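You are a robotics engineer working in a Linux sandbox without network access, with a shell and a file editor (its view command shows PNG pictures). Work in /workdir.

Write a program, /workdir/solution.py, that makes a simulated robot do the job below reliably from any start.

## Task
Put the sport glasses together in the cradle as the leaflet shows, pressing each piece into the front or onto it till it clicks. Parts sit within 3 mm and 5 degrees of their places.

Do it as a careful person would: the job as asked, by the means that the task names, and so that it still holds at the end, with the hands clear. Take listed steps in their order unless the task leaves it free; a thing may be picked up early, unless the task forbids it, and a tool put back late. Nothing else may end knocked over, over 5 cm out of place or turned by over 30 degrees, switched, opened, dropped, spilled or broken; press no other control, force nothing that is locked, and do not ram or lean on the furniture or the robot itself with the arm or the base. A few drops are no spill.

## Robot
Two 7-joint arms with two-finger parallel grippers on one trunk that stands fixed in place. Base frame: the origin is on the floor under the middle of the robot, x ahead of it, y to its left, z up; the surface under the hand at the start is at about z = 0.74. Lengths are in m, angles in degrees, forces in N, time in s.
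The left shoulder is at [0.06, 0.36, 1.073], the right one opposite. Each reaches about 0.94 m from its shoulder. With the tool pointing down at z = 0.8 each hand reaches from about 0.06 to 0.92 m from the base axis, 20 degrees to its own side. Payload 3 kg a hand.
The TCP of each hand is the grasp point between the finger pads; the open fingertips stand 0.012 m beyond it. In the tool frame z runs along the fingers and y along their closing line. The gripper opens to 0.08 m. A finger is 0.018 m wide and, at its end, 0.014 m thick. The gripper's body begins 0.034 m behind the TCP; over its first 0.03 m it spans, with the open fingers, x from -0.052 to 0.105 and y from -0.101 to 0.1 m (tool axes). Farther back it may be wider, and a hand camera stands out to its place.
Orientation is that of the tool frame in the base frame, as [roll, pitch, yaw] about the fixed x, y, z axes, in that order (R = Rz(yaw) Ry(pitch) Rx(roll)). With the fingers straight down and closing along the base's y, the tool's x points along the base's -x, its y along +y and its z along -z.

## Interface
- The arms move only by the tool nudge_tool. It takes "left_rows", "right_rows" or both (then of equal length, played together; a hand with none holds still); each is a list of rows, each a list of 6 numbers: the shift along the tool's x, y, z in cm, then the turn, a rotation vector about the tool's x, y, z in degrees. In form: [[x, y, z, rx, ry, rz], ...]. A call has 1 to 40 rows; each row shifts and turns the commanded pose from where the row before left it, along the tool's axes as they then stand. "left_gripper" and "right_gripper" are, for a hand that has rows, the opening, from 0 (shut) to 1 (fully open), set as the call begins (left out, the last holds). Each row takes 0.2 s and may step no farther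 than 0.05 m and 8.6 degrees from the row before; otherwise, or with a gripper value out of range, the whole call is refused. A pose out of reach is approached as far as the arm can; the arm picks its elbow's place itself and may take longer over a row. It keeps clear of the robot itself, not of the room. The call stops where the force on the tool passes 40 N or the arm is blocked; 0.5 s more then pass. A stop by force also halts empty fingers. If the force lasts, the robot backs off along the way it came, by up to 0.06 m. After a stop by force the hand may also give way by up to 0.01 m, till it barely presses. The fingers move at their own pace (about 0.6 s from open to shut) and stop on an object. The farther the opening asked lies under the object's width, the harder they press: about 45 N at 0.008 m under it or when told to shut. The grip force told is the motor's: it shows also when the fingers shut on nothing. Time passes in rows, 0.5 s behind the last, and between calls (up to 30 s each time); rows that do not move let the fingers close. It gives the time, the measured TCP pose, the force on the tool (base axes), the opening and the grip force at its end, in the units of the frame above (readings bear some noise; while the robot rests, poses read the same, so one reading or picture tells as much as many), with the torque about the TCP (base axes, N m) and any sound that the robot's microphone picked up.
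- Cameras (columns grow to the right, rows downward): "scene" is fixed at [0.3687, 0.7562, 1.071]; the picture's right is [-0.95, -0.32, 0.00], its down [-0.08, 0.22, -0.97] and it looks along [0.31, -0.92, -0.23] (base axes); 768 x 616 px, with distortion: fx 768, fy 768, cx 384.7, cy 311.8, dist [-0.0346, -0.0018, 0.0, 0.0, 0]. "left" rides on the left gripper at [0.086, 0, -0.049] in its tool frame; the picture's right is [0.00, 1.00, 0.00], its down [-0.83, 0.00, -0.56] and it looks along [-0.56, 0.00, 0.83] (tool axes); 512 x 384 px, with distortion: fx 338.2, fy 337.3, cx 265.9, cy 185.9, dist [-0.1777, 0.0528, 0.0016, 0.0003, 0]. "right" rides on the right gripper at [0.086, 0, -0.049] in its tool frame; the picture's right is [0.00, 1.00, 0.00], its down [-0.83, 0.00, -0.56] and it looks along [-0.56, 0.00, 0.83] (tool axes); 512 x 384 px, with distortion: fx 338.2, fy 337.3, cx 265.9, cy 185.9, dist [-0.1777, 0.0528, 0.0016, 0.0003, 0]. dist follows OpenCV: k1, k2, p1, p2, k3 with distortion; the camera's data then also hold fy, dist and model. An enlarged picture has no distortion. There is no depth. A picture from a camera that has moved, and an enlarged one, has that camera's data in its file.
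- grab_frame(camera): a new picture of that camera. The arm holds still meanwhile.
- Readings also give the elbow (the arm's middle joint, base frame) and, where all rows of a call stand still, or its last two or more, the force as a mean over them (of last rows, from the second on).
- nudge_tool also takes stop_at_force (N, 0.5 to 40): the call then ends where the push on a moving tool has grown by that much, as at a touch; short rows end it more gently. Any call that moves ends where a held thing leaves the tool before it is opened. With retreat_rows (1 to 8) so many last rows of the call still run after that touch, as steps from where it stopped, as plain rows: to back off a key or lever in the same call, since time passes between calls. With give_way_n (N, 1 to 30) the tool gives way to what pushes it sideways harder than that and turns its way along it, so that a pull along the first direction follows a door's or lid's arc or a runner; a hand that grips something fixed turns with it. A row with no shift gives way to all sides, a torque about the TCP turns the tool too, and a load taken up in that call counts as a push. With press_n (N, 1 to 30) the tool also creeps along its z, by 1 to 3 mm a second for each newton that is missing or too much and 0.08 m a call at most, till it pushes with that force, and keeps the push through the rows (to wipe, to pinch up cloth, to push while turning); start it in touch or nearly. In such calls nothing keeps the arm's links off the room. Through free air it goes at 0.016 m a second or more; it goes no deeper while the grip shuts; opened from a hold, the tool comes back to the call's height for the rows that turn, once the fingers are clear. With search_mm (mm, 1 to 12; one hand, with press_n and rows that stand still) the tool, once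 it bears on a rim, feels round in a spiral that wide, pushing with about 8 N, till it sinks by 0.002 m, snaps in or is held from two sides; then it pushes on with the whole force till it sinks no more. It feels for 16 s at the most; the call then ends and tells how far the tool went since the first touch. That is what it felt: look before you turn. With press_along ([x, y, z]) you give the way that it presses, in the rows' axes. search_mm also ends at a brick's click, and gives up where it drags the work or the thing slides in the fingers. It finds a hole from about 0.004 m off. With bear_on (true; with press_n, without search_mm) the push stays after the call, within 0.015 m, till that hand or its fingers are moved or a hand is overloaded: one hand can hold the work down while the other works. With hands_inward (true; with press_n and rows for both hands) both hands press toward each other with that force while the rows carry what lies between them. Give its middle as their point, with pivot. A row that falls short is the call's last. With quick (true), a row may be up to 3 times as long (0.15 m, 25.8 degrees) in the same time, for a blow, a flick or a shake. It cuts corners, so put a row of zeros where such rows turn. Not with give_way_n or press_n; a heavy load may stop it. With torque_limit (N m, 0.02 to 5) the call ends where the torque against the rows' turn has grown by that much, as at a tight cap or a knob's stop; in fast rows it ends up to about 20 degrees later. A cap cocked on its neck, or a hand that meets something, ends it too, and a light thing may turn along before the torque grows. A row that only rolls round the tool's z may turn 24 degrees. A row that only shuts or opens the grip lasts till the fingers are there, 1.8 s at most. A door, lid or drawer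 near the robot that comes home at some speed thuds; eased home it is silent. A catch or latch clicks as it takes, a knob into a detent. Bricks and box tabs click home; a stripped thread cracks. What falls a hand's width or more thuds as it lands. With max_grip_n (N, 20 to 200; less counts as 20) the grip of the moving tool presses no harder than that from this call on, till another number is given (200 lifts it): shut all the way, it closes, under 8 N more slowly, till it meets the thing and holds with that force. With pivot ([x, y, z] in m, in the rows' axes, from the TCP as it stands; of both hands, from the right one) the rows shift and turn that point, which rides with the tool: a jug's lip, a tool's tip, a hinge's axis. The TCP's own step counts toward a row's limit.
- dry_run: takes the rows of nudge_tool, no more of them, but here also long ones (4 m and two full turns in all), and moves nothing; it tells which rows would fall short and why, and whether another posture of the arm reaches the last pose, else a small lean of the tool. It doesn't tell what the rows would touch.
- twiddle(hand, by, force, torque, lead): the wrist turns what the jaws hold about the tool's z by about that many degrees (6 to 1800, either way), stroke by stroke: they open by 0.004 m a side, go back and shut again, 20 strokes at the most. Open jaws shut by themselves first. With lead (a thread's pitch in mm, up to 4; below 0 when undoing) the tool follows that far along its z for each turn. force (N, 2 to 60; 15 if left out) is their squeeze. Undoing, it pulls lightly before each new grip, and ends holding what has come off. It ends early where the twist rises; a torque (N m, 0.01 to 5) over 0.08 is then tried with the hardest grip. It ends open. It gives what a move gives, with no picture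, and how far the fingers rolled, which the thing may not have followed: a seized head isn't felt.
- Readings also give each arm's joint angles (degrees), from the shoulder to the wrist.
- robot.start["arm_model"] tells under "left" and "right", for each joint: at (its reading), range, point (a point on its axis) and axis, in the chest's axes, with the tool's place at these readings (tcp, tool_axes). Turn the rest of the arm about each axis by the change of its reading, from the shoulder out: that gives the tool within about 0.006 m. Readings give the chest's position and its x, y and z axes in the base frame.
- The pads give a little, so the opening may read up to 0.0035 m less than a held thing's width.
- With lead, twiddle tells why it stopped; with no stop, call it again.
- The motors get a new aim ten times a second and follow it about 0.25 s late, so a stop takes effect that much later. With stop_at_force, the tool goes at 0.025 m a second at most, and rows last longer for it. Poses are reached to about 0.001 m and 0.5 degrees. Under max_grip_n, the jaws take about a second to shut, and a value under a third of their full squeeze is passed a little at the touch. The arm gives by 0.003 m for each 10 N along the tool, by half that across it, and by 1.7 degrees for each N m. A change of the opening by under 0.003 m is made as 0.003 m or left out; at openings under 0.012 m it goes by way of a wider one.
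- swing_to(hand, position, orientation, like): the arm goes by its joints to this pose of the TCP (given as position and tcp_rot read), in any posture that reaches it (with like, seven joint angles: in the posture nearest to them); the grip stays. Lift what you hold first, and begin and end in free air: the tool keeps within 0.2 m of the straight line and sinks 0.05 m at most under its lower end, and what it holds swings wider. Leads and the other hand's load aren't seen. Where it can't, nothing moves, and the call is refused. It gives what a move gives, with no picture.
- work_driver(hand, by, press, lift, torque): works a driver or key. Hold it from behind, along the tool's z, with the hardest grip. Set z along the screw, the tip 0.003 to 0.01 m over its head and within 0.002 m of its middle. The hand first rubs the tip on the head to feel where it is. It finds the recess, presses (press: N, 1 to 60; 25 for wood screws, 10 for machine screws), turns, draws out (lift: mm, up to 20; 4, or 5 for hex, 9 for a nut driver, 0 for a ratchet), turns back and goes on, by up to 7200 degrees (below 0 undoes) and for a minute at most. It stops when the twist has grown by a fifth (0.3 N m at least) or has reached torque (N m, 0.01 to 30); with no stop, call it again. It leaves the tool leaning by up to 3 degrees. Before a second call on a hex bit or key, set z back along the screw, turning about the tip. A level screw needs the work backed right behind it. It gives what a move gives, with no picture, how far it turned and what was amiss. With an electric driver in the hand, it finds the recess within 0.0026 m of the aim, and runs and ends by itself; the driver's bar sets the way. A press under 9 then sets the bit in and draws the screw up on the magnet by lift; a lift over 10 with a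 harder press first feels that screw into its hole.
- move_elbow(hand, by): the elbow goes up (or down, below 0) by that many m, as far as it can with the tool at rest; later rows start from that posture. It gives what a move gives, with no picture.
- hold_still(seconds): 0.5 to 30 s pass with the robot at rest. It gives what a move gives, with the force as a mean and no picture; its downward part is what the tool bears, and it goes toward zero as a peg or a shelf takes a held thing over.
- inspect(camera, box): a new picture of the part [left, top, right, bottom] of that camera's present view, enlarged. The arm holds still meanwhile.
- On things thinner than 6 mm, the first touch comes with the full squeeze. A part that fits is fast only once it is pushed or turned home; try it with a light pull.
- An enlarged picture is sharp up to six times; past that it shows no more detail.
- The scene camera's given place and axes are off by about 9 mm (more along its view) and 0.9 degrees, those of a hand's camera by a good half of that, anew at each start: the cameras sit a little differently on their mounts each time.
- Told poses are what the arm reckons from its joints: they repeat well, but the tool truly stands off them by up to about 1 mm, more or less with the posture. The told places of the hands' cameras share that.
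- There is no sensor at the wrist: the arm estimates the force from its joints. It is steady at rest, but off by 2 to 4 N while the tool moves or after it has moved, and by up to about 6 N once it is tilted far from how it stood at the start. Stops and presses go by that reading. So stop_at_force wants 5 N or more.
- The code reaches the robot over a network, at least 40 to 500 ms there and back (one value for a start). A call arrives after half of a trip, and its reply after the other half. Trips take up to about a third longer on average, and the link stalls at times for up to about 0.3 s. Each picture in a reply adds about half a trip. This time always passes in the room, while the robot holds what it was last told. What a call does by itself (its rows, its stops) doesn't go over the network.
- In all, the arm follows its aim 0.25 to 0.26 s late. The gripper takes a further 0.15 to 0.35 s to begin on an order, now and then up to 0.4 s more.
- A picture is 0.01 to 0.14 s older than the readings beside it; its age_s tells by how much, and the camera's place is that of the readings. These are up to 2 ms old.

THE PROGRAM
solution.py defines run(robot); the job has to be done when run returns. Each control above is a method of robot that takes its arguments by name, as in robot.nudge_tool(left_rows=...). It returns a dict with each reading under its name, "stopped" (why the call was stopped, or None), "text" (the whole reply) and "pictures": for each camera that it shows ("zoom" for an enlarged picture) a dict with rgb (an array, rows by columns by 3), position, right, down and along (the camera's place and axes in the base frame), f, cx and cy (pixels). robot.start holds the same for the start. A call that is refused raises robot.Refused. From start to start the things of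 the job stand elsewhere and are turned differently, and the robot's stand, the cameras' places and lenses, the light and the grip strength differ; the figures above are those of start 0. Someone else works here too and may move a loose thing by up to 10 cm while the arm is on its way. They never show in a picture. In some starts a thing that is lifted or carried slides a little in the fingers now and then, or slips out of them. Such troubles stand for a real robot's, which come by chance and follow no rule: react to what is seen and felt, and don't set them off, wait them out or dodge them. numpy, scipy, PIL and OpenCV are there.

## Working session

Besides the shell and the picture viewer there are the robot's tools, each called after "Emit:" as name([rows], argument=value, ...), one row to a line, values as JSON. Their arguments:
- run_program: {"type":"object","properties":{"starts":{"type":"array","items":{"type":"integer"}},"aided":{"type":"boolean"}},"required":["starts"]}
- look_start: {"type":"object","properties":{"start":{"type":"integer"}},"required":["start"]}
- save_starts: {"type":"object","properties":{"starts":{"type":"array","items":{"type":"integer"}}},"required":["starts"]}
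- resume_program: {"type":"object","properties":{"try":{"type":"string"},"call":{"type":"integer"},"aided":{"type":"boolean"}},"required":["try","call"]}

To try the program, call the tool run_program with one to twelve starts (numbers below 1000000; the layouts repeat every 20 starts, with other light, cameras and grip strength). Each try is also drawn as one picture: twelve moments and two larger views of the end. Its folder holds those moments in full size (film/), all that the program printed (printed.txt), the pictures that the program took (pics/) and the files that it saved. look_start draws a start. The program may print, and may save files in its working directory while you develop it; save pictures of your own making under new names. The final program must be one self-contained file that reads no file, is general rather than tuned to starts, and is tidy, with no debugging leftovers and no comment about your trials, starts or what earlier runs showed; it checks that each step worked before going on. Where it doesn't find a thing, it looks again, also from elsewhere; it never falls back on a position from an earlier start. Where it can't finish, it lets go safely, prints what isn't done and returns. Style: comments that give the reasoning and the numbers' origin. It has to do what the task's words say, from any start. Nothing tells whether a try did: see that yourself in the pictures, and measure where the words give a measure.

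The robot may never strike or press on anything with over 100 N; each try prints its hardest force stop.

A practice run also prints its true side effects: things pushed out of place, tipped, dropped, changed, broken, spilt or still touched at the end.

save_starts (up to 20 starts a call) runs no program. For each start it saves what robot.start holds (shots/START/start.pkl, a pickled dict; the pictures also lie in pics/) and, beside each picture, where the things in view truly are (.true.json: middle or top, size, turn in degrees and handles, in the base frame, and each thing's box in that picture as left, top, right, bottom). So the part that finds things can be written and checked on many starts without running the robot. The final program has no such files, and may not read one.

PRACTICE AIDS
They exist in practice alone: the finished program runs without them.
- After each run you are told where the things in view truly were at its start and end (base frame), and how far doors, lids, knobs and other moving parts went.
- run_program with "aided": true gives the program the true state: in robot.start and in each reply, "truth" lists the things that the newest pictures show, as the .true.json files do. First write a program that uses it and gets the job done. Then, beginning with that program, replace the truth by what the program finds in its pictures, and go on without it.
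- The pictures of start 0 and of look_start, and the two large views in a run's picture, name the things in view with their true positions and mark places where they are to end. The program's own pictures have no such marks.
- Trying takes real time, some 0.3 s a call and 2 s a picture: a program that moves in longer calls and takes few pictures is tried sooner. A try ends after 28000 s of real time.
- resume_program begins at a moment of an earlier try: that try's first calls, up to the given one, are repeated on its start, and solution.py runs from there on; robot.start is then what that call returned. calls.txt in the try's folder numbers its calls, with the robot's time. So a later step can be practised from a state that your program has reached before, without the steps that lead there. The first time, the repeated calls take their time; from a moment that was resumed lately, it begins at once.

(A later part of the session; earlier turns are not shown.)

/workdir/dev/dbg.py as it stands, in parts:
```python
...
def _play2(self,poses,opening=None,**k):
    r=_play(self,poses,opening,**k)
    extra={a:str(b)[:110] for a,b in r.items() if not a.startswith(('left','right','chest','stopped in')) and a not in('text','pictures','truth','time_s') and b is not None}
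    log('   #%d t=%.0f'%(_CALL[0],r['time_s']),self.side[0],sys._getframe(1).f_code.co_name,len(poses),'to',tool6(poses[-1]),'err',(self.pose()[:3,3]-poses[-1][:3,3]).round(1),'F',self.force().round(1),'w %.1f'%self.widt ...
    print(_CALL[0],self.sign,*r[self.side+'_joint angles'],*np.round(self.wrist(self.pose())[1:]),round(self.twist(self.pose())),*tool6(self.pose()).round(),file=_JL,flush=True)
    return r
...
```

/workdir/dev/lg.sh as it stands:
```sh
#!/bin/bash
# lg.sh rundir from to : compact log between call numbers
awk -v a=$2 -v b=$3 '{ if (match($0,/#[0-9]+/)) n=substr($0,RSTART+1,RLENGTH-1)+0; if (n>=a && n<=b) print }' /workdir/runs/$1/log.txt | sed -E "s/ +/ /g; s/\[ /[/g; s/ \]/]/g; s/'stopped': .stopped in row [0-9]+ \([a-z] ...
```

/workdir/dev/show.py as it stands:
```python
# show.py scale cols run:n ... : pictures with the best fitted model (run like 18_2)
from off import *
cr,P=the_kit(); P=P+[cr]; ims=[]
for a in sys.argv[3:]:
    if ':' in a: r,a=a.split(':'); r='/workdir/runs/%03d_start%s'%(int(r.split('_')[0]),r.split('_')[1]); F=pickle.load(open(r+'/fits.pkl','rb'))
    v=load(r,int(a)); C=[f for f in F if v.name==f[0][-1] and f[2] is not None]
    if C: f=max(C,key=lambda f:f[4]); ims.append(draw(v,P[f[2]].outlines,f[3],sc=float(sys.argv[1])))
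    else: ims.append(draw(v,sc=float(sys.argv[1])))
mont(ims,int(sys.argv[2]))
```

View /workdir/runs/019_start1/film.png

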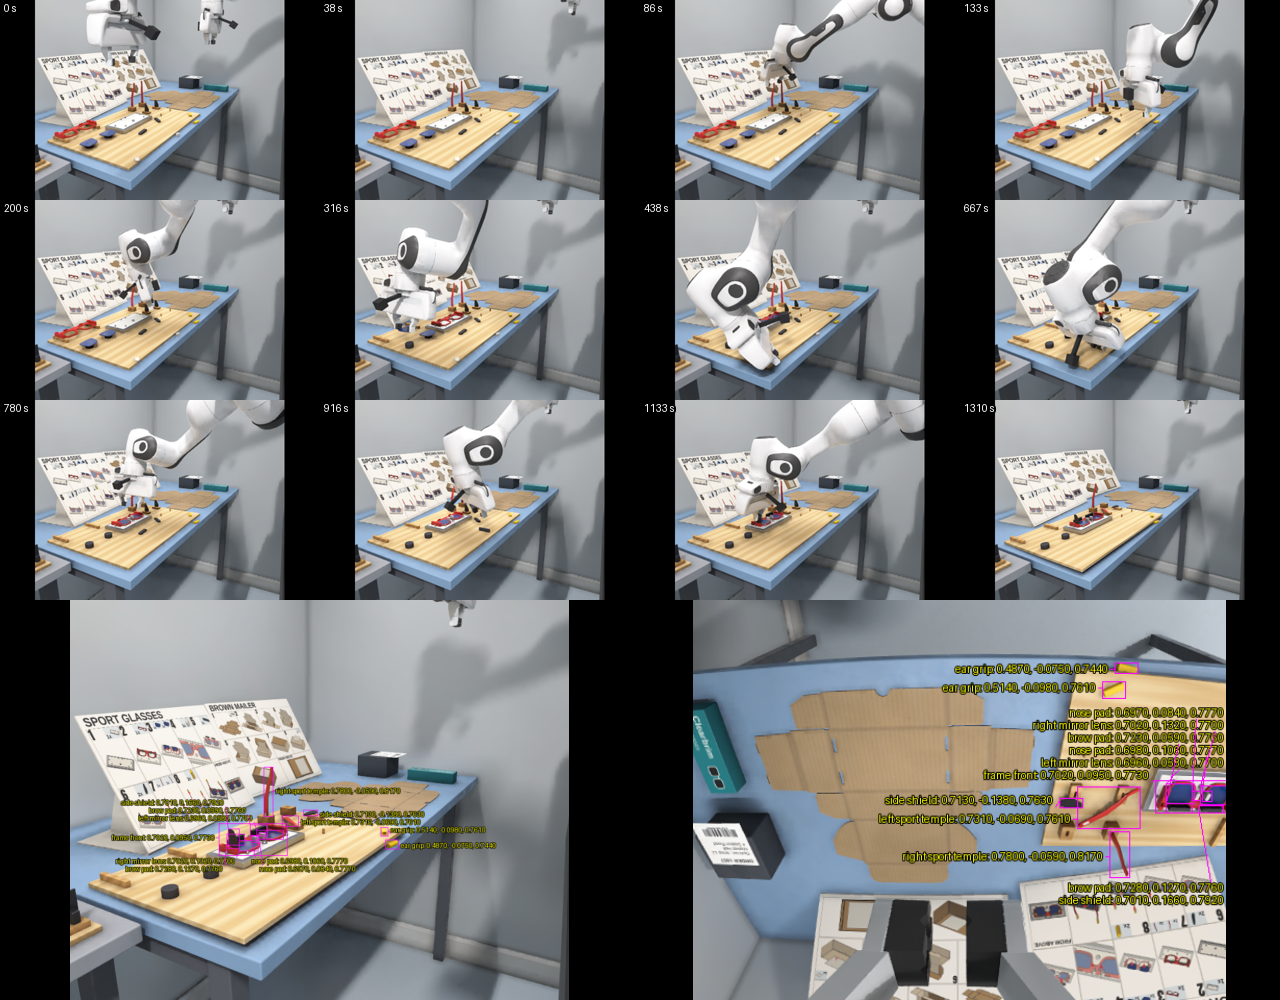

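```bash
cd /workdir; dev/lg.sh 019_start1 628 700 190 | grep -v "fit check_hold" | head -120
```

```text
 #628 l jaws 1 to [35.27 28.76 35.16 -89.85 0.17 0.38] err [0.2 -0.4 -0.3] F [0.3 0.3 -0.7] w 13.2 0.0 
 #629 l move 3 to [35.27 28.76 60.16 -89.85 0.17 0.38] err [0.5 -0.7 -0.5] F [-0.1 -0.7 -1.7] w 13.2 0.0 
 #630 l move 1 to [35.72 28.05 79.66 -89.72 0.07 0.36] err [0.3 0.6 0.5] F [-0.6 -0.9 -1.9] w 13.2 0.1 
< insert None [35.15 29.2 26.19 -0.11 0.16 -0.53] 
< handle None [35.15 29.2 26.19 -0.11 0.16 -0.53] 
> handle side shield #630
PLAN #630 side shield l [142 16 34 0 -10 0.] -> [-69 1 48 0 -10 0.] G [0 0.5 32.] w 2.9 14.9 True dry 1 1.5s
> pick side shield #631
 #633 l move 14 to [142.5 15.98 79.15 0 -10 0.] err [0.2 -0.2 0.5] F [1.4 -1.3 -0.4] w 13.2 0.1 
> check side shield #633
 pic p0634 left check
 fit check p0634 by [-0.87 0.55 0 1.33 -0.28 -0.03] share 0.89
< check True [141.63 16.05 2.2 1.33 -0.28 -0.03] TRUE-est [0.8 -0.3 0.5] tilt 0 yaw -1
 #635 l move 4 to [141.36 15.78 58.16 -0.03 -11.33 0.28] err [-0.2 0.4 -0.5] F [-0.2 -1.3 -0.2] w 13.2 0.0 
 #636 l move 3 to [141.56 15.46 46.57 -0.07 -11.18 0.24] err [0 0 0.3] F [0.3 -1 -0.5] w 13.2 0.1 
 #637 l move 4 to [141.39 15.77 37.89 -0.06 -11.17 0.3] err [0.1 0.2 -0.1] F [1.1 -0.4 -0.5] w 13.2 0.0 
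 #638 l touch 5 to [141.36 15.63 34.23 -0.05 -11.17 0.34] err [0 0.3 -0.] F [1.1 0 -0.3] w 13.2 0.0 f5.0 
 #639 l jaws 4 to [141.36 15.63 34.23 -0.05 -11.17 0.34] err [0.2 0.1 -0.] F [2.4 -2.3 -0.5] w 3.0 40.3 {'max_grip_n': 200} 
 #640 l jaws 1 to [141.36 15.63 34.23 -0.05 -11.17 0.34] err [0.2 0.1 -0.] F [2.4 -2.3 -0.4] w 3.0 39.9 
 #641 l move 3 to [141.36 15.63 54.23 -0.05 -11.17 0.34] err [-0.2 0.1 -0.3] F [1.4 -1.6 -2.1] w 3.0 40.5 
 #642 l move 2 to [141.32 15.64 79.17 -0.05 -11.16 0.38] err [-0.1 -0.7 -0.4] F [-0.6 -1.3 -2.2] w 3.0 40.1 
< pick True [141.63 16.05 2.2 1.33 -0.28 -0.03] 
> insert side shield #642
> check_hold side shield #642
 #644 l move 12 to [-69.3 -159.89 95.51 -0.39 -10 0.] err [-0.8 0.3 -0.7] F [0.2 -2.3 -0.4] w 3.0 40.2 
 pic p0645 left check_hold
< check_hold None [141.63 16.05 2.2 1.33 -0.28 -0.03] TRUE-est [0.8 0.6 0.4] tilt 1 yaw -1
 #647 l move 6 to [-68.5 1.03 95.28 -0.28 -10.01 0.65] err [-0.4 1 -0.] F [0.1 0.4 -0.3] w 3.0 40.1 
> check front #647
 pic p0648 left check
 fit check p0648 by [-0.89 -0.3 0 0 0 0.7] share 0.86
< check True [0.34 5.75 14 0 0 0.31] TRUE-est [1.2 -0.6 0.1] tilt 0 yaw 0
> feel_in side shield #648
SEAT [-69.32 -0.12 50.28 0.42 -10.01 0.65]
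 #649 l move 4 to [-69.32 -0.12 72.28 0.42 -10.01 0.65] err [-0.7 0.6 -0.] F [0 -0.1 1.3] w 3.0 40.0 
 #650 l move 4 to [-68.77 -0.64 66.29 0.69 -9.82 0.68] err [0.3 0.2 0.5] F [1.2 -1.3 0.2] w 3.0 40.3 
 #651 l move 4 to [-69.7 -0.14 62.9 0.66 -9.8 0.73] err [0.3 0.8 -0.] F [1.4 -1 0.4] w 3.0 40.0 
 #652 l move 3 to [-69.65 -0.6 60.8 0.64 -9.79 0.75] err [0.4 0.9 -0.] F [1.1 -1.5 0.8] w 3.0 40.3 
 #653 l touch 20 to [-69.68 -0.76 45.3 0.62 -9.78 0.76] err [0 1.6 8.6] F [1.2 -0.2 1.1] w 3.0 39.7 f8.0 {STOP}
< feel_in True [141.63 16.05 2.2 1.33 -0.28 -0.03] 
 #654 l touch 33 to [-69.63 -0.57 27.91 0.62 -9.78 0.76] err [-0.3 1.1 24.3] F [1.4 -0.1 3.1] w 3.0 40.3 f25.599759166693417 {STOP, 'heard': 'snap'}
 #655 l jaws 4 to [-69.63 -0.57 52.18 0.62 -9.78 0.76] err [0.1 1.3 -0.8] F [1.2 0.7 -1.] w 10.0 0.2 
 #656 l jaws 1 to [-69.63 -0.57 52.18 0.62 -9.78 0.76] err [0.1 1.3 -0.8] F [1.2 0.7 -1.] w 10.0 0.0 
 #657 l move 3 to [-69.63 -0.57 77.18 0.62 -9.78 0.76] err [0 1.3 -0.9] F [-0.5 -0.9 -1.5] w 10.0 0.0 
 #658 l move 1 to [-69.61 0.71 96.28 0.48 -9.54 0.62] err [-0.2 -0.1 -0.1] F [0.2 -0.2 -1.7] w 10.0 0.0 
< insert None [-70.55 0.24 20.39 0.24 -0.26 0.42] 
< handle None [-70.55 0.24 20.39 0.24 -0.26 0.42] 
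> handle side shield #658
 dry #659 {'stopped': None, 'right hand would fall short': 'row 5, 6 (row 5: the arm would meet the other arm; short by 0.036 m and 0.0 degrees; no clear posture reaches the last pose from h
PLAN #658 side shield r [228 16 34 0 0 0.] -> [71 1 48 0 0 0.] G [0 1 32.] w 2.9 14.9 True dry 1 1.4s
> pick side shield #659
 #661 l move 15 to [-400 -250 450 0 0 0.] err [1 -3.2 -0.4] F [1.2 0.1 -0.9] w 10.0 0.1 
 #663 r move 1 to [400.11 -250.17 449.83 -0.02 -0.01 -0.03] err [0.4 -0.6 -0.8] F [-0.4 -1.2 -0.8] w 19.6 0.0 
 #664 r go 3 to [400.18 -250.29 449.67 -0.02 0.01 -0.06] err [0.3 -0.4 -0.6] F [-0.7 -1.1 -0.9] w 14.7 0.1 
 #665 r move 13 to [227.5 16.5 79.2 0 0 0.] err [-0.5 -1.5 -1.] F [0.5 -1.1 -0.4] w 14.7 0.1 
> check side shield #665
 pic p0666 right check
 fit check p0666 by [0.59 2.7 0 -0.15 -1.34 -2.47] share 0.90
< check True [228.09 18.2 2.2 -0.15 -1.34 -2.47] TRUE-est [1.3 0.4 0.5] tilt 0 yaw 0
< pick False [228.09 18.2 2.2 -0.15 -1.34 -2.47] 
PLAN #666 side shield r [227 19 34 -2 0 1.] -> [71 1 48 0 0 0.] G [0 1 32.] w 2.9 14.9 True dry 1 1.2s
> pick side shield #667
 #669 r move 3 to [227.38 19.3 79.19 -2.47 0.12 1.35] err [0 -0.3 -0.6] F [0.5 -1.3 -0.6] w 14.7 0.0 
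> check side shield #669
 pic p0670 right check
 fit check p0670 by [0.86 0.66 0 0.18 -1.02 -1.92] share 0.85
 fit check p0670 by [0.86 0.65 0 0.12 -1.02 -1.92] share 0.82
 fit check p0670 by [0.9 0.65 0 0.14 -1.09 -2.31] share 0.86
< check True [228.99 18.85 2.2 -0.01 -2.43 -4.79] TRUE-est [0.8 -0.2 0.6] tilt 0 yaw 0
 #671 r move 3 to [226.7 19.99 58.15 -4.79 -0.09 2.43] err [0.5 -0.5 -0.1] F [-0.3 -1.5 -1.] w 14.7 0.0 
 #672 r move 3 to [226.86 20.32 46.22 -4.69 -0.03 2.58] err [-0.2 -1.3 -0.2] F [0.1 -0.6 0.4] w 14.7 0.0 
 #673 r move 3 to [227.77 20.96 38.37 -4.72 -0.06 2.51] err [-0.3 -0.3 -0.2] F [-0.3 -0.7 0.2] w 14.7 0.0 
 #674 r touch 6 to [227.96 20.14 34.33 -4.74 -0.08 2.45] err [-0.5 0.2 -0.5] F [-0.7 -0.4 1.1] w 14.7 0.1 f5.0 
 #675 r jaws 4 to [227.96 20.14 34.33 -4.74 -0.08 2.45] err [-0.1 0.5 -0.3] F [2 0.1 0.5] w 3.2 40.1 {'max_grip_n': 200} 
 #676 r jaws 1 to [227.96 20.14 34.33 -4.74 -0.08 2.45] err [-0.1 0.4 -0.3] F [2 0 0.5] w 3.2 40.0 
 #677 r move 3 to [227.96 20.14 54.33 -4.74 -0.08 2.45] err [-1.4 -1 -0.7] F [-3.2 -1.9 -16.5] w 3.2 39.2 
 #678 r move 2 to [227.69 19.93 79.2 -4.59 0.02 2.49] err [-1.2 -0.9 -1.5] F [-3.9 -1.6 -16.7] w 3.2 40.1 
< pick True [228.99 18.85 2.2 -0.01 -2.43 -4.79] 
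> insert side shield #678
> check_hold side shield #678
 #680 r move 7 to [70.86 -132.75 95.31 0.31 0 0.] err [-0.4 0.6 0.2] F [-0.6 -0.7 -1.4] w 3.0 39.7 
 pic p0681 right check_hold
< check_hold None [228.99 18.85 2.2 -0.01 -2.43 -4.79] TRUE-est [0.5 -0.2 0.2] tilt 0 yaw 0
 #683 r move 5 to [71.14 2.09 95.13 3.43 1.8 -0.16] err [-0.1 0.6 0.3] F [-1.5 -1 -2.] w 3.0 39.8 
> check front #683
 pic p0684 right check
 fit check p0684 by [0.46 -1.22 0 0 0 -1.1] share 0.06
 fit check p0684 by [0.84 -2.11 0 0 0 0.09] share 0.06
 fit check p0684 by [0.55 -1.57 0 0 0 -0.64] share 0.06
 fit check p0684 by [0.72 -1.17 0 0 0 -0.47] share 0.07
 fit check p0684 by [-0.05 0.01 0 0 0 0.62] share 0.04
 fit check p0684 by [0.63 -0.4 0 0 0 -0.09] share 0.05
 fit check p0684 by [-0.81 -1.95 0 0 0 -0.96] share 0.06
 fit check p0684 by [-1.26 -0.5 0 0 0 -0.44] share 0.06
 fit check p0684 by [1.14 0.51 0 0 0 2.67] share 0.08
< check False [0.34 5.75 14 0 0 0.31] TRUE-est [-15.9 -10.3 3.2] tilt 1 yaw -3
<! insert Trouble('the front is not where it was')
> recover side shield #684
 #685 r recover 3 to [71.12 2.22 95.19 3.42 1.77 -0.2] err [0 0.4 0.1] F [-1.5 -1.2 -1.9] w 3.0 39.7 
< recover None [228.99 18.85 2.2 -0.01 -2.43 -4.79] 
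> insert side shield #685
> check_hold side shield #685
 #687 r move 5 to [71.14 -129.47 95.13 3.43 1.8 -0.16] err [-0.4 0.1 -0.2] F [-0.5 -0.7 -1.4] w 3.0 40.0 
 pic p0688 right check_hold
< check_hold None [228.99 18.85 2.2 -0.01 -2.43 -4.79] TRUE-est [1 0.5 0.4] tilt 1 yaw 3
 #690 r move 5 to [71.21 2.1 94.88 3.57 1.8 -0.34] err [0.2 0.1 0.3] F [-1.2 -1.3 -0.4] w 3.0 39.7 
> check front #690
 pic p0691 right check
 fit check p0691 by [0.42 -1.95 0 0 0 -0.48] share 0.06
 fit check p0691 by [0.55 -2.38 0 0 0 0.13] share 0.07
 fit check p0691 by [0.71 -2 0 0 0 -0.16] share 0.07
 fit check p0691 by [0.4 -1.62 0 0 0 0.] share 0.07
 fit check p0691 by [0.1 0.08 0 0 0 0.52] share 0.05
 fit check p0691 by [0.94 -0.39 0 0 0 -0.04] share 0.05
 fit check p0691 by [-2.88 -1.82 0 0 0 1.39] share 0.08
 fit check p0691 by [0.31 0.77 0 0 0 1.19] share 0.07
 fit check p0691 by [0.83 0.14 0 0 0 2.81] share 0.08
< check False [0.34 5.75 14 0 0 0.31] TRUE-est [-15.9 -10.3 3.2] tilt 1 yaw -3
<! insert Trouble('the front is not where it was')
> recover side shield #691
```

```bash
cd /workdir; dev/lg.sh 019_start13 856 890 200 | cut -c1-200 | head -70; grep -n "stopped\|Trouble" runs/019_start13/log.txt | grep -v "changed by as much\|did not go" | cut -c1-330
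```

```text
 #856 r move 1 to [-63.28 14.82 186.71 -1.41 1.87 0.89] err [0.1 -0.1 -0.3] F [-0.1 0.3 -0.8] w 10.1 0.0 {'stops so far': '1, the hardest at 40 N'}
< insert None [-71.69 22.78 18.98 0.35 0.39 -0.7] 
< handle None [-71.69 22.78 18.98 0.35 0.39 -0.7] 
> handle temple #856
PLAN #856 temple r [221 90 125 0 5 0.] -> [64 13 139 -1 5 0.] G [-6.9 -5.7 122.5] w 3.5 15.5 True dry 1 0.7s
> pick temple #857
 #859 r move 1 to [-63.24 14.76 186.56 -1.41 1.92 0.89] err [-0.1 -0.1 -0.2] F [-0.9 -1.2 -0.3] w 10.1 0.0 {'stops so far': '1, the hardest at 40 N'}
 #860 r go 3 to [-63.26 14.73 186.48 -1.41 1.94 0.89] err [0 0 -0.2] F [-0.8 -1.1 -0.3] w 15.1 0.1 {'stops so far': '1, the hardest at 40 N'}
 #861 r move 9 to [220.6 89.76 169.79 0 5 0.] err [0.1 1.1 0.2] F [-0.1 -0.4 0.5] w 15.1 0.1 {'stops so far': '1, the hardest at 40 N'}
> check temple #861
 pic p0862 right check
 fit check p0862 by [0.17 -1.9 0 -0.53 -3.57 2.77] share 0.62
 fit check p0862 by [0.23 -0.19 0 0.86 -3.55 2.52] share 0.65
 fit check p0862 by [0.56 -3.14 0 -1.06 -3.73 2.31] share 0.65
 fit check p0862 by [-3.91 -2.61 0 -2.23 -4.19 2.54] share 0.38
 fit check p0862 by [-2.46 -1.12 0 1.47 -3.66 3.44] share 0.49
 fit check p0862 by [2.13 -4.16 0 0.35 -3.37 2.92] share 0.64
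 fit check p0862 by [4.79 0.65 0 1.29 -3.34 2.56] share 0.68
 fit check p0862 by [3.04 2.12 0 -0.25 -3.66 2.17] share 0.64
 fit check p0862 by [-1.22 0.73 0 -1.1 -4.08 3.38] share 0.66
< check True [227.29 96.15 2.3 1.29 -3.34 2.56] TRUE-est [0.6 -0.4 -0.5] tilt 4 yaw 0
< pick False [227.29 96.15 2.3 1.29 -3.34 2.56] 
PLAN #862 temple r [214 87 124 3 4 3.] -> [64 13 139 -1 5 0.] G [-6.9 -5.7 122.5] w 3.5 15.5 True dry 1 1.0s
> pick temple #863
 #865 r move 3 to [213.6 87.2 169.02 2.52 3.78 3.36] err [-0.5 0.1 0.6] F [-1 -1 0.7] w 15.1 0.1 {'stops so far': '1, the hardest at 40 N'}
> check temple #865
 pic p0866 right check
 fit check p0866 by [-0.17 0.92 0 1.18 0 -0.55] share 0.69
 fit check p0866 by [-0.15 0.82 0 1.1 -0.02 -0.53] share 0.70
 fit check p0866 by [-0.16 0.91 0 1.17 -0.01 -0.52] share 0.69
 fit check p0866 by [-4.03 -1.85 0 -0.78 -0.89 0.59] share 0.55
 fit check p0866 by [-2.55 -1.8 0 1.89 -0.18 -0.44] share 0.69
 fit check p0866 by [2.33 -1.77 0 2.04 -0.04 -0.1] share 0.73
 fit check p0866 by [0 0 0 0 0 0.] share 0.00
 fit check p0866 by [2.35 3.68 0 0.26 -0.02 -0.69] share 0.65
 fit check p0866 by [-1.06 -3 0 -3.59 -0.95 0.17] share 0.60
< check True [227.12 98.7 2.3 3.33 -3.43 2.4] TRUE-est [0.8 -0.6 -0.3] tilt 4 yaw 0
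 #867 r move 3 to [211.86 85.39 147.57 2.3 1.74 3.49] err [-0.3 0.2 0.1] F [0 -1.6 1.1] w 15.1 0.0 {'stops so far': '1, the hardest at 40 N'}
 #868 r move 4 to [212.77 85.27 135.54 2.24 1.55 3.26] err [0.7 0.2 0.5] F [-1.5 -0.8 -1.2] w 15.1 0.2 {'stops so far': '1, the hardest at 40 N'}
 #869 r move 4 to [212.53 85.28 127.22 2.26 1.58 3.25] err [0.3 -0.2 0.3] F [0.3 -0.8 0.3] w 15.1 0.1 {'stops so far': '1, the hardest at 40 N'}
 #870 r touch 5 to [213.14 85.57 123.36 2.28 1.6 3.23] err [0.1 0 -0.1] F [0.6 -2.4 -2.8] w 15.1 0.2 f5.0 {'stops so far': '1, the hardest at 40 N'}
 #871 r jaws 4 to [213.14 85.57 123.36 2.28 1.6 3.23] err [0.6 0 -0.1] F [3.5 -0.8 0.3] w 2.6 32.5 {'max_grip_n': 200} {'stops so far': '1, the hardest at 40 N'}
 #872 r jaws 1 to [213.14 85.57 123.36 2.28 1.6 3.23] err [0.5 0 -0.1] F [3.4 -0.8 0.3] w 2.6 31.7 {'stops so far': '1, the hardest at 40 N'}
 #873 r move 3 to [213.14 85.57 143.36 2.28 1.6 3.23] err [0.4 0.2 0.3] F [-0.1 -1.9 0.5] w 3.2 32.9 {'stops so far': '1, the hardest at 40 N'}
 #874 r move 2 to [213.22 85.62 168.42 2.29 1.61 3.2] err [-0.2 -0.1 -0.1] F [-1.1 -1.3 -0.4] w 3.2 31.9 {'stops so far': '1, the hardest at 40 N'}
< pick True [227.12 98.7 2.3 3.33 -3.43 2.4] 
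> insert temple #874
> check_hold temple #874
 #876 r move 8 to [63.96 -105.25 185.59 -1.19 5 0.] err [-0.1 0.4 -0.3] F [-0.6 0.1 0.4] w 3.2 32.2 {'stops so far': '1, the hardest at 40 N'}
 pic p0877 right check_hold
 fit check_hold p0877 by [-0.24 5.46 0.39 2.7 0.12 -0.02] share 0.64
 fit check_hold p0877 by [0.51 -3.65 -0.1 -1.8 -0.24 -0.08] share 0.59
 fit check_hold p0877 by [0.51 -3.64 -0.1 -1.79 -0.24 -0.08] share 0.59
 fit check_hold p0877 by [-0.04 6.9 2.11 3.4 0 0.28] share 0.60
 fit check_hold p0877 by [0.43 -3.49 -0.47 -1.63 -0.13 -1.38] share 0.62
 fit check_hold p0877 by [0.34 -3.43 -0.6 -1.54 -0.07 -2.33] share 0.64
 fit check_hold p0877 by [-0.12 6.22 1.66 2.81 0.05 0.07] share 0.63
 fit check_hold p0877 by [0.42 -3.48 -0.46 -1.4 -0.13 -1.38] share 0.62
 fit check_hold p0877 by [0.43 -3.48 -0.45 -1.4 -0.13 -1.38] share 0.62
< check_hold None [227.12 98.7 2.3 3.33 -3.43 2.4] TRUE-est [0.8 -3.4 -1.6] tilt 4 yaw -1
 #879 r move 5 to [63.96 13.57 185.56 -1.16 7.7 0.16] err [-0.1 0.1 0.2] F [-1 -1.8 1.4] w 3.2 32.2 {'stops so far': '1, the hardest at 40 N'}
> check front #879
 pic p0880 right check
 fit check p0880 by [-0.86 0.12 0 0 0 0.37] share 0.90
< check True [-0.71 3.79 14 0 0 -0.82] TRUE-est [0.8 -1.1 -0.6] tilt 0 yaw -1
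> feel_in temple #880
SEAT [63.03 14.1 140.56 -0.79 7.7 0.16]
 #881 r move 4 to [63.03 14.1 162.56 -0.79 7.7 0.16] err [0.3 0.6 -0.2] F [0.8 -1.7 -0.2] w 3.2 31.9 {'stops so far': '1, the hardest at 40 N'}
 #882 r move 3 to [62.78 13.64 156.75 -0.7 7.56 -0.02] err [0.4 0.5 -0.1] F [-1.1 0.3 -0.6] w 3.2 32.3 {'stops so far': '1, the hardest at 40 N'}
 #883 r move 3 to [62.64 13.23 153.64 -0.75 7.54 0.03] err [0.3 0.1 0.1] F [-0.2 -0.5 0.4] w 3.2 32.2 {'stops so far': '1, the hardest at 40 N'}
116:   dry #138 {'stopped': None, 'left hand would fall short': 'row 2, 3, 4, 5, 6 (row 2: the arm would meet the other arm; short by 0.136 m and 4.0 degrees; no clear posture reaches the last pose from here)'}
235:   dry #210 {'stopped': None, 'right hand would fall short': 'row 2, 3, 4, 5, 6, 7 (row 2: the arm would meet the other arm; short by 0.04 m and 5.0 degrees; no clear posture reaches the last pose from here; it does with the tool turned by [11.0, 10.0, -1.0] degrees about the base axes)'}
305:   dry #249 {'stopped': None, 'left hand would fall short': 'row 3, 4, 5, 6, 7, 8, 9, 10, 11 (row 3: the arm would meet the other arm; short by 0.019 m and 6.0 degrees; no clear posture reaches the last pose from here; it does with the tool turned by [0.0, -28.0, 10.0] degrees about the base axes)'}
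306:   dry #250 {'stopped': None, 'left hand would fall short': 'row 5, 6, 7 (row 5: the arm would meet the other arm; short by 0.044 m and 10.0 degrees; another posture of the arm reaches the last pose)'}
438:   dry #355 {'stopped': None, 'right hand would fall short': 'row 6, 7, 8 (row 6: the arm would meet the other arm; short by 0.001 m and 3.0 degrees; another posture of the arm reaches the last pose)'}
475:   dry #392 {'stopped': None, 'right hand would fall short': 'row 4, 5 (row 4: the arm would meet the other arm; short by 0.011 m and 3.0 degrees; no clear posture reaches the last pose from here; it does with the tool turned by [6.0, -13.0, -5.0] degrees about the base axes)'}
517:   dry #434 {'stopped': None, 'left hand would fall short': 'row 1, 2, 3, 4, 5, 6, 7 (row 1: the arm would meet the other arm; short by 0.036 m and 3.0 degrees; no clear posture reaches the last pose from here)'}
568:   #463 t=654 l jaws 4 to [ 15.89  -0.04  32.12 -89.6   10.46   0.2 ] err [ 0.8 -0.   0.3] F [-1.4  4.3  1.9] w 17.4 0.2  {'stopped': 'stopped in row 1 (left hand): the force on the tool passed its limit at 40 N (the readings are from after the ', 'stops so far': '1, the hardest at 40 N'}
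583:   dry #475 {'stopped': None, 'right hand would fall short': 'row 2, 3, 4, 5, 6, 7, 8, 9 (row 2: the arm would meet the other arm; short by 0.215 m and 26.0 degrees; no clear posture reaches the last pose from here; it does with the tool turned by [-2.0, -14.0, -5.0] degrees about the base axes)'}
584:   dry #476 {'stopped': None, 'right hand would fall short': 'row 5, 6 (row 5: the arm would meet the other arm; short by 0.126 m and 20.0 degrees; no clear posture reaches the last pose from here; it does with the tool turned by [-21.0, -19.0, 10.0] degrees about the base axes)'}
715:   dry #580 {'stopped': None, 'left hand would fall short': 'row 3, 4, 5, 6, 7, 8, 9 (row 3: the arm would meet the other arm; short by 0.141 m and 34.0 degrees; no clear posture reaches the last pose from here; it does with the tool turned by [28.0, -3.0, -10.0] degrees about the base axes)'}
755:   dry #622 {'stopped': None, 'left hand would fall short': 'row 2, 3, 4, 5, 6, 7, 8, 9 (row 2: the arm would meet the other arm; short by 0.021 m and 5.0 degrees; no clear posture reaches the last pose from here)'}
857:   dry #690 {'stopped': None, 'right hand would fall short': 'row 2, 3, 4, 5, 6 (row 2: the arm would meet the other arm; short by 0.066 m and 0.0 degrees; no clear posture reaches the last pose from here; it does with the tool turned by [-22.0, -20.0, 2.0] degrees about the base axes)'}
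```

```bash
cd /workdir/dev; grep "pic p08[3-9]\|pic p09[0-5]" ../runs/019_start13/log.txt | tr '\n' ';'
```

```text
   pic p0832 right check;   pic p0843 right check_hold;   pic p0846 right check;   pic p0862 right check;   pic p0866 right check;   pic p0877 right check_hold;   pic p0880 right check;   pic p0939 right check_hold;   pic p0942 right check;
```

```bash
cd /workdir/dev; sed -i "s/'stopped in'))/'stopped in','stops so'))/" dbg.py; grep "pic p1[0-9]*.*check_hold" ../runs/019_start13/log.txt | head -3; OMP_NUM_THREADS=1 python3 show.py 0.7 3 19_13:843 862 866 877 880 939; ./lg.sh 019_start13 432 470 190 | grep -v "fit check_hold" | cut -c1-175; ./lg.sh 019_start13 1800 1820 150
```

```text
   pic p1001 right check_hold
   pic p1063 right check_hold
   pic p1125 right check_hold
 #432 r move 15 to [4.99 -176.25 89.31 -60 -18 0.] err [-0.4 -0.2 0.3] F [0.7 -1.9 1.4] w 20.9 0.1 
 pic p0433 right look
< measure True [40.81 -152.27 5.65 0 0 -134.17] TRUE-est [1 -1.1 -0.5] tilt 0 yaw 45
 dry #434 {'stopped': None, 'left hand would fall short': 'row 1, 2, 3, 4, 5, 6, 7 (row 1: the arm would meet the other arm; short by 0.036 m and 3.0 degrees; no clear posture
PLAN #433 nose pad l [44 -149 14 -44 0 0.] -> [15 -1 31 -90 0 0.] G [-4.5 0 9.] w 15.0 27.0 True dry 1 2.2s
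> pick nose pad #434
 #436 r move 14 to [400 -250 450 0 0 0.] err [0.5 -0.3 -0.2] F [-0.2 -0.7 -1.] w 20.9 0.0 
 #438 l move 1 to [-399.69 -249.63 450.29 -0.07 0.06 0.] err [0.9 1.7 1.1] F [-0.9 3.6 -0.] w 20.0 0.0 
 #439 l go 3 to [-399.51 -249.3 450.52 -0.11 0.11 0.] err [0.7 1.3 0.8] F [-0.8 3.6 0.2] w 27.0 0.1 
 #440 l move 16 to [43.95 -149.05 59.45 -44.17 0 0.] err [1.1 -1.8 0.2] F [-0.8 4.5 -0.3] w 27.0 0.0 
> check nose pad #440
 pic p0441 left check
 fit check p0441 by [-0.19 -0.29 0 0 0 -0.66] share 0.99
< check True [40.63 -152.56 5.45 0 0 -134.83] TRUE-est [0.9 0.3 -0.3] tilt 0 yaw 45
 #442 l move 4 to [43.8 -149.37 38.45 -44.83 0 0.] err [0.7 -1.5 0.] F [-0.3 2.1 -0.2] w 27.0 0.1 
 #443 l move 4 to [43.24 -148.15 26.43 -44.9 -0.13 0.02] err [0.3 -1.2 0.1] F [1 1.6 1.6] w 27.0 0.0 
 #444 l move 4 to [43.61 -148.37 18.34 -44.87 -0.05 0.01] err [0.3 -0.9 0.8] F [0.8 4 0.7] w 27.0 0.0 
 #445 l touch 6 to [43.56 -148.66 13.79 -44.85 -0.01 0.] err [0.8 -0.6 -0.1] F [0 5.7 0.1] w 27.0 0.0 f5.0 
 #446 l jaws 4 to [43.56 -148.66 13.79 -44.85 -0.01 0.] err [0.9 -0.8 -0.2] F [-2.9 2.9 0.8] w 13.9 31.6 {'max_grip_n': 200} 
 #447 l jaws 1 to [43.56 -148.66 13.79 -44.85 -0.01 0.] err [0.9 -0.8 -0.2] F [-2.9 2.9 0.8] w 13.9 32.3 
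 #448 l move 3 to [43.56 -148.66 33.79 -44.85 -0.01 0.] err [0.6 -0.8 0.2] F [1.1 1.5 -0.3] w 13.9 31.7 
 #449 l move 2 to [43.68 -148.83 58.82 -44.91 -0.03 0.02] err [-0.1 0.4 0.3] F [-0.4 2.1 1.2] w 13.9 32.7 
< pick True [40.63 -152.56 5.45 0 0 -134.83] 
> insert nose pad #449
> check_hold nose pad #449
 #451 l move 8 to [15.34 -68.63 77.07 -89.87 0 0.] err [0.2 -0.1 -0.1] F [0.5 2 1.1] w 13.9 31.7 
 pic p0452 left check_hold
< check_hold None [40.63 -152.56 5.45 0 0 -134.83] TRUE-est [-0.4 0.7 0.8] tilt 0 yaw 0
 #454 l move 4 to [16.19 -0.84 75.67 -89.2 10.46 0.19] err [0 -0.2 -0.7] F [-0.4 3 1.2] w 13.9 31.7 
> check front #454
 pic p0455 left check
 fit check p0455 by [-0.18 0.73 0 0 0 -0.4] share 0.98
< check True [-0.78 5 14 0 0 -0.27] TRUE-est [-0.4 -0.4 -0.3] tilt 0 yaw 0
> feel_in nose pad #455
SEAT [15.97 -0.22 30.67 -89.6 10.46 0.19]
 #456 l move 3 to [15.97 -0.22 50.67 -89.6 10.46 0.19] err [0 -0.6 0.3] F [-0.5 1 0.8] w 14.2 31.9 
 #457 l move 4 to [16 0.25 44.47 -89.59 10.43 0.11] err [0 -0.5 -0.5] F [-0.1 3.1 2.2] w 14.5 31.8 
 #458 l move 3 to [15.97 0.16 42.11 -89.59 10.45 0.15] err [0.1 -0.3 0.] F [1 3.3 0.5] w 14.5 32.2 
 #459 l move 3 to [15.87 0.01 39.16 -89.6 10.45 0.18] err [0.3 0.2 -0.1] F [-1.1 3 -1.3] w 14.5 32.1 
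 #460 l touch 17 to [15.72 -0.35 25.78 -89.6 10.46 0.2] err [0.9 0.4 10.5] F [-0.4 4 0.6] w 14.5 31.6 f8.0 {STOP}
> rub_in nose pad #460
 #461 l rub_in 15 to [15.89 -0.04 31.82 -89.6 10.46 0.2] err [1.1 -0.1 1.2] F [1 2.5 2.8] w 14.5 32.1 
< rub_in True [40.63 -152.56 5.45 0 0 -134.83] 
< feel_in True [40.63 -152.56 5.45 0 0 -134.83] 
 #462 l touch 31 to [15.89 -0.04 7.82 -89.6 10.46 0.2] err [0.8 0 24.3] F [-1.7 -1.3 5.] w 14.5 31.9 f25.398846548710395 {STOP}
 #463 l jaws 4 to [15.89 -0.04 32.12 -89.6 10.46 0.2] err [0.8 0 0.3] F [-1.4 4.3 1.9] w 17.4 0.2 {'stopped': 'stopped in row 1 (left hand): the force on the tool passed its l
 #464 l jaws 1 to [16.71 -0.09 32.42 -89.42 9.79 0.29] err [0 0 0.] F [-1.7 4.5 1.4] w 17.4 0.1 {'stops so far': '1, the hardest at 40 N'}
 #465 l move 3 to [16.71 -0.09 57.42 -89.42 9.79 0.29] err [0.2 0.2 0.1] F [1.2 2.2 1.5] w 17.4 0.1 {'stops so far': '1, the hardest at 40 N'}
 #466 l move 1 to [16.9 0.06 77.52 -89.4 9.79 0.39] err [-0.2 -0.2 -0.9] F [-0.8 2.6 -0.6] w 17.4 0.0 {'stops so far': '1, the hardest at 40 N'}
> press_home nose pad #466
 #469 l move 1 to [16.8 -0.03 77.07 -89.4 9.79 0.39] err [0 0 0.] F [0.3 2.5 1.1] w 17.4 0.0 {'stops so far': '1, the hardest at 40 N'}
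 #470 l go 3 to [16.8 -0.02 77.09 -89.4 9.79 0.39] err [0 0 0.] F [0.4 2.4 1.1] w 0.0 25.2 {'stops so far': '1, the hardest at 40 N'}
 #1800 r move 4 to [63.79 13.02 151 0.14 -4.12 0.48] err [0.6 1 0.4] F [-1.6 -1.7 0.1] w 3.2 32.0 {'stops so far': '1, the hardest at 40 N'}
 #1801 r touch 20 to [63.49 12.67 135.27 0.18 -4.12 0.46] err [-0.1 1.2 12.5] F [-0.3 -2.2 2.4] w 3.2 31.5 f8.0 {STOP, 'stops so far': '1, the hardest
 #1802 r move 1 to [63.83 13.11 152.83 0.18 -4.12 0.46] err [-0.2 -0.1 -0.1] F [-1.7 -1.7 -1.2] w 3.2 32.1 {'stops so far': '1, the hardest at 40 N'}
< feel_in False [227.12 98.7 2.3 3.33 -3.43 2.4] 
<! insert Trouble('the temple did not go in')
> recover temple #1802
 #1803 r recover 3 to [63.64 12.97 152.72 -0.16 -4.13 0.39] err [0 -0.1 0.] F [-1.6 -2.1 -1.7] w 3.2 31.8 {'stops so far': '1, the hardest at 40 N'}
 #1804 r recover 4 to [63.64 12.97 187.72 -0.16 -4.13 0.39] err [0.3 0.3 -0.4] F [-0.1 -1.1 0.] w 3.2 32.5 {'stops so far': '1, the hardest at 40 N'}
< recover None [227.12 98.7 2.3 3.33 -3.43 2.4] 
<! handle Lost('the temple could not be fitted')
> put_down temple #1804
 #1806 r move 7 to [213.41 84.59 168.18 3.63 -7.32 4.08] err [-0.2 1.1 0.4] F [-0.2 -2.3 1.3] w 3.2 31.5 {'stops so far': '1, the hardest at 40 N'}
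 #1807 r move 4 to [213.41 84.59 155.18 3.63 -7.32 4.08] err [0.6 0 -0.5] F [0.1 -0.2 0.3] w 3.2 31.8 {'stops so far': '1, the hardest at 40 N'}
 #1808 r move 3 to [213.02 84.63 144.53 3.47 -7.45 4.16] err [0.1 0.6 0.3] F [-2.5 -2.7 -0.3] w 3.2 32.0 {'stops so far': '1, the hardest at 40 N'}
 #1809 r touch 40 to [213.32 84.2 112.94 3.45 -7.42 4.23] err [-0.6 1.1 26.7] F [-1.5 -1.3 0.4] w 3.2 32.2 f5.0 {STOP, 'stops so far': '1, the hardest
 #1810 r jaws 4 to [213.08 84.68 139.65 3.45 -7.42 4.23] err [-0.4 0.3 0.1] F [-1.1 -2 0.5] w 10.1 0.1 {'stops so far': '1, the hardest at 40 N'}
 #1811 r jaws 1 to [213.08 84.68 139.65 3.45 -7.42 4.23] err [-0.4 0.3 0.1] F [-1.2 -1.9 0.5] w 10.1 0.0 {'stops so far': '1, the hardest at 40 N'}
 #1812 r move 3 to [213.08 84.68 164.65 3.45 -7.42 4.23] err [0.1 0.1 -0.4] F [1.3 -0.6 -1.] w 10.1 0.1 {'stops so far': '1, the hardest at 40 N'}
 #1813 r move 1 to [213.19 84.76 184.24 3.38 -7.74 4.34] err [-0.2 0.3 -0.2] F [-0.3 -2.2 0.4] w 10.1 0.0 {'stops so far': '1, the hardest at 40 N'}
< put_down None [227.12 98.7 2.3 3.33 -3.43 2.4] 
 #1815 r move 13 to [400 -250 450 0 0 0.] err [0.1 1.1 1.5] F [-1.1 0 -1.7] w 10.1 0.0 {'stops so far': '1, the hardest at 40 N'}
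```

View /workdir/v/m.png

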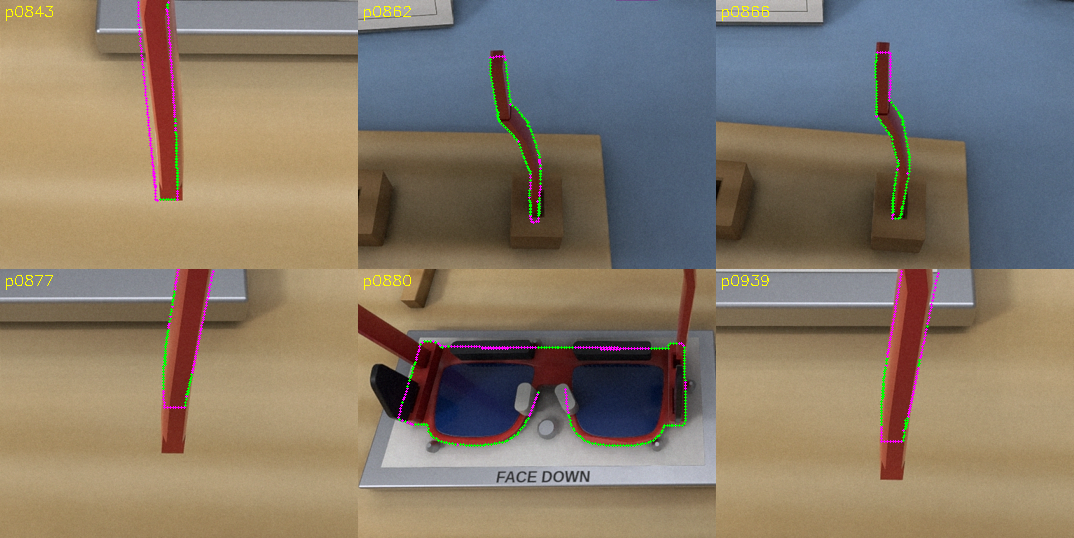

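```bash
cd /workdir/dev
for s in 2 9 13 1; do grep -A12 "> check_hold nose" ../runs/019_start$s/log.txt | grep "pic\|fit\|^<" | sed -E "s/ +/ /g; s/\[ /[/g; s/fit check_hold \['p[0-9]+'\] \[[^]]*\] by//" | awk '/pic/{printf "\n%s",$2; n=0} /share/{n++; if(n%3==1) printf "%s",$0} /^</{printf " |%s %s %s %s %s %s",$(NF-6),$(NF-5),$(NF-4),$(NF-2),$(NF-1),$NF}'; done; OMP_NUM_THREADS=1 python3 show.py 0.7 3 19_13:340 452 19_2:469 587 19_1:318 429
```

```text
p0469  [-0. -0.04 0.61 0.24 0. 0.15] share 0.44  [-0.76 0.06 0.29 0.22 13.57 -0.03] share 0.76  [-3.24 0.17 -1.18 0.05 -0.38 0.02] share 0.79 |[-0.4 -0.8 0.2] 0 yaw 180
p0587  [0.01 -0.07 -0.02 -0.04 -0.14 -0.01] share 0.68  [0.35 -0.33 -0.3 -0.2 -4.38 -0.12] share 0.90  [1.52 -0.39 -1.58 -0.22 -1.69 -0.17] share 0.96 |0.3 0. ] 1 yaw 180
p0304  [0.02 0.01 0.74 0.19 -0.14 -0.27] share 0.47  [0.55 0.16 0.3 0.24 -4.98 -0.54] share 0.79  [1.29 0.16 -0.66 0.23 -3.57 -0.53] share 0.77 |[0.8 0.2 -1.1] 1 yaw -0
p0405  [0. 0. -0.34 -0. -0.05 0. ] share 0.49  [0.65 0.15 -0.64 0.04 -9.1 0.11] share 0.85  [2.29 0.24 -2.15 0.08 -5.65 0.17] share 0.86 |[-0.3 -0. 1.5] 0 yaw 180
p0340  [-0. -0. -0.03 0.12 0.01 -0.05] share 0.52  [-0.82 0.06 0.75 0.32 13.74 -0.44] share 0.90  [3.48 0.11 -1.75 0.15 1.54 -0.22] share 0.79 |[0.6 0.2 -0.4] 0 yaw 180
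p0452  [-0.01 0.04 1.05 -0.08 -0.02 0.04] share 0.66  [0.46 0.28 0.47 0.3 -10.46 -0.61] share 0.81  [2.47 0.29 -0.82 0.25 -1.73 -0.59] share 0.83 |[-0.4 0.7 0.8] 0 yaw 0
p0318  [0.03 0.17 0.06 0.14 -0.23 -0.04] share 0.67  [0.28 0.26 -0.27 0.14 -2.34 0.12] share 0.75  [0.56 0.3 -0.73 0.16 -1.81 0.18] share 0.78 |[-0. 0.6 0.7] 0 yaw 179
p0429  [0.01 0.02 1.34 -0.15 -0.04 0.2 ] share 0.61  [0.15 0.12 1.2 -0.05 -1.5 0.52] share 0.50  [0.47 0.08 0.85 -0.07 -0.35 0.54] share 0.56 |[-0.4 1.7 -0.3] 0 yaw 180
```

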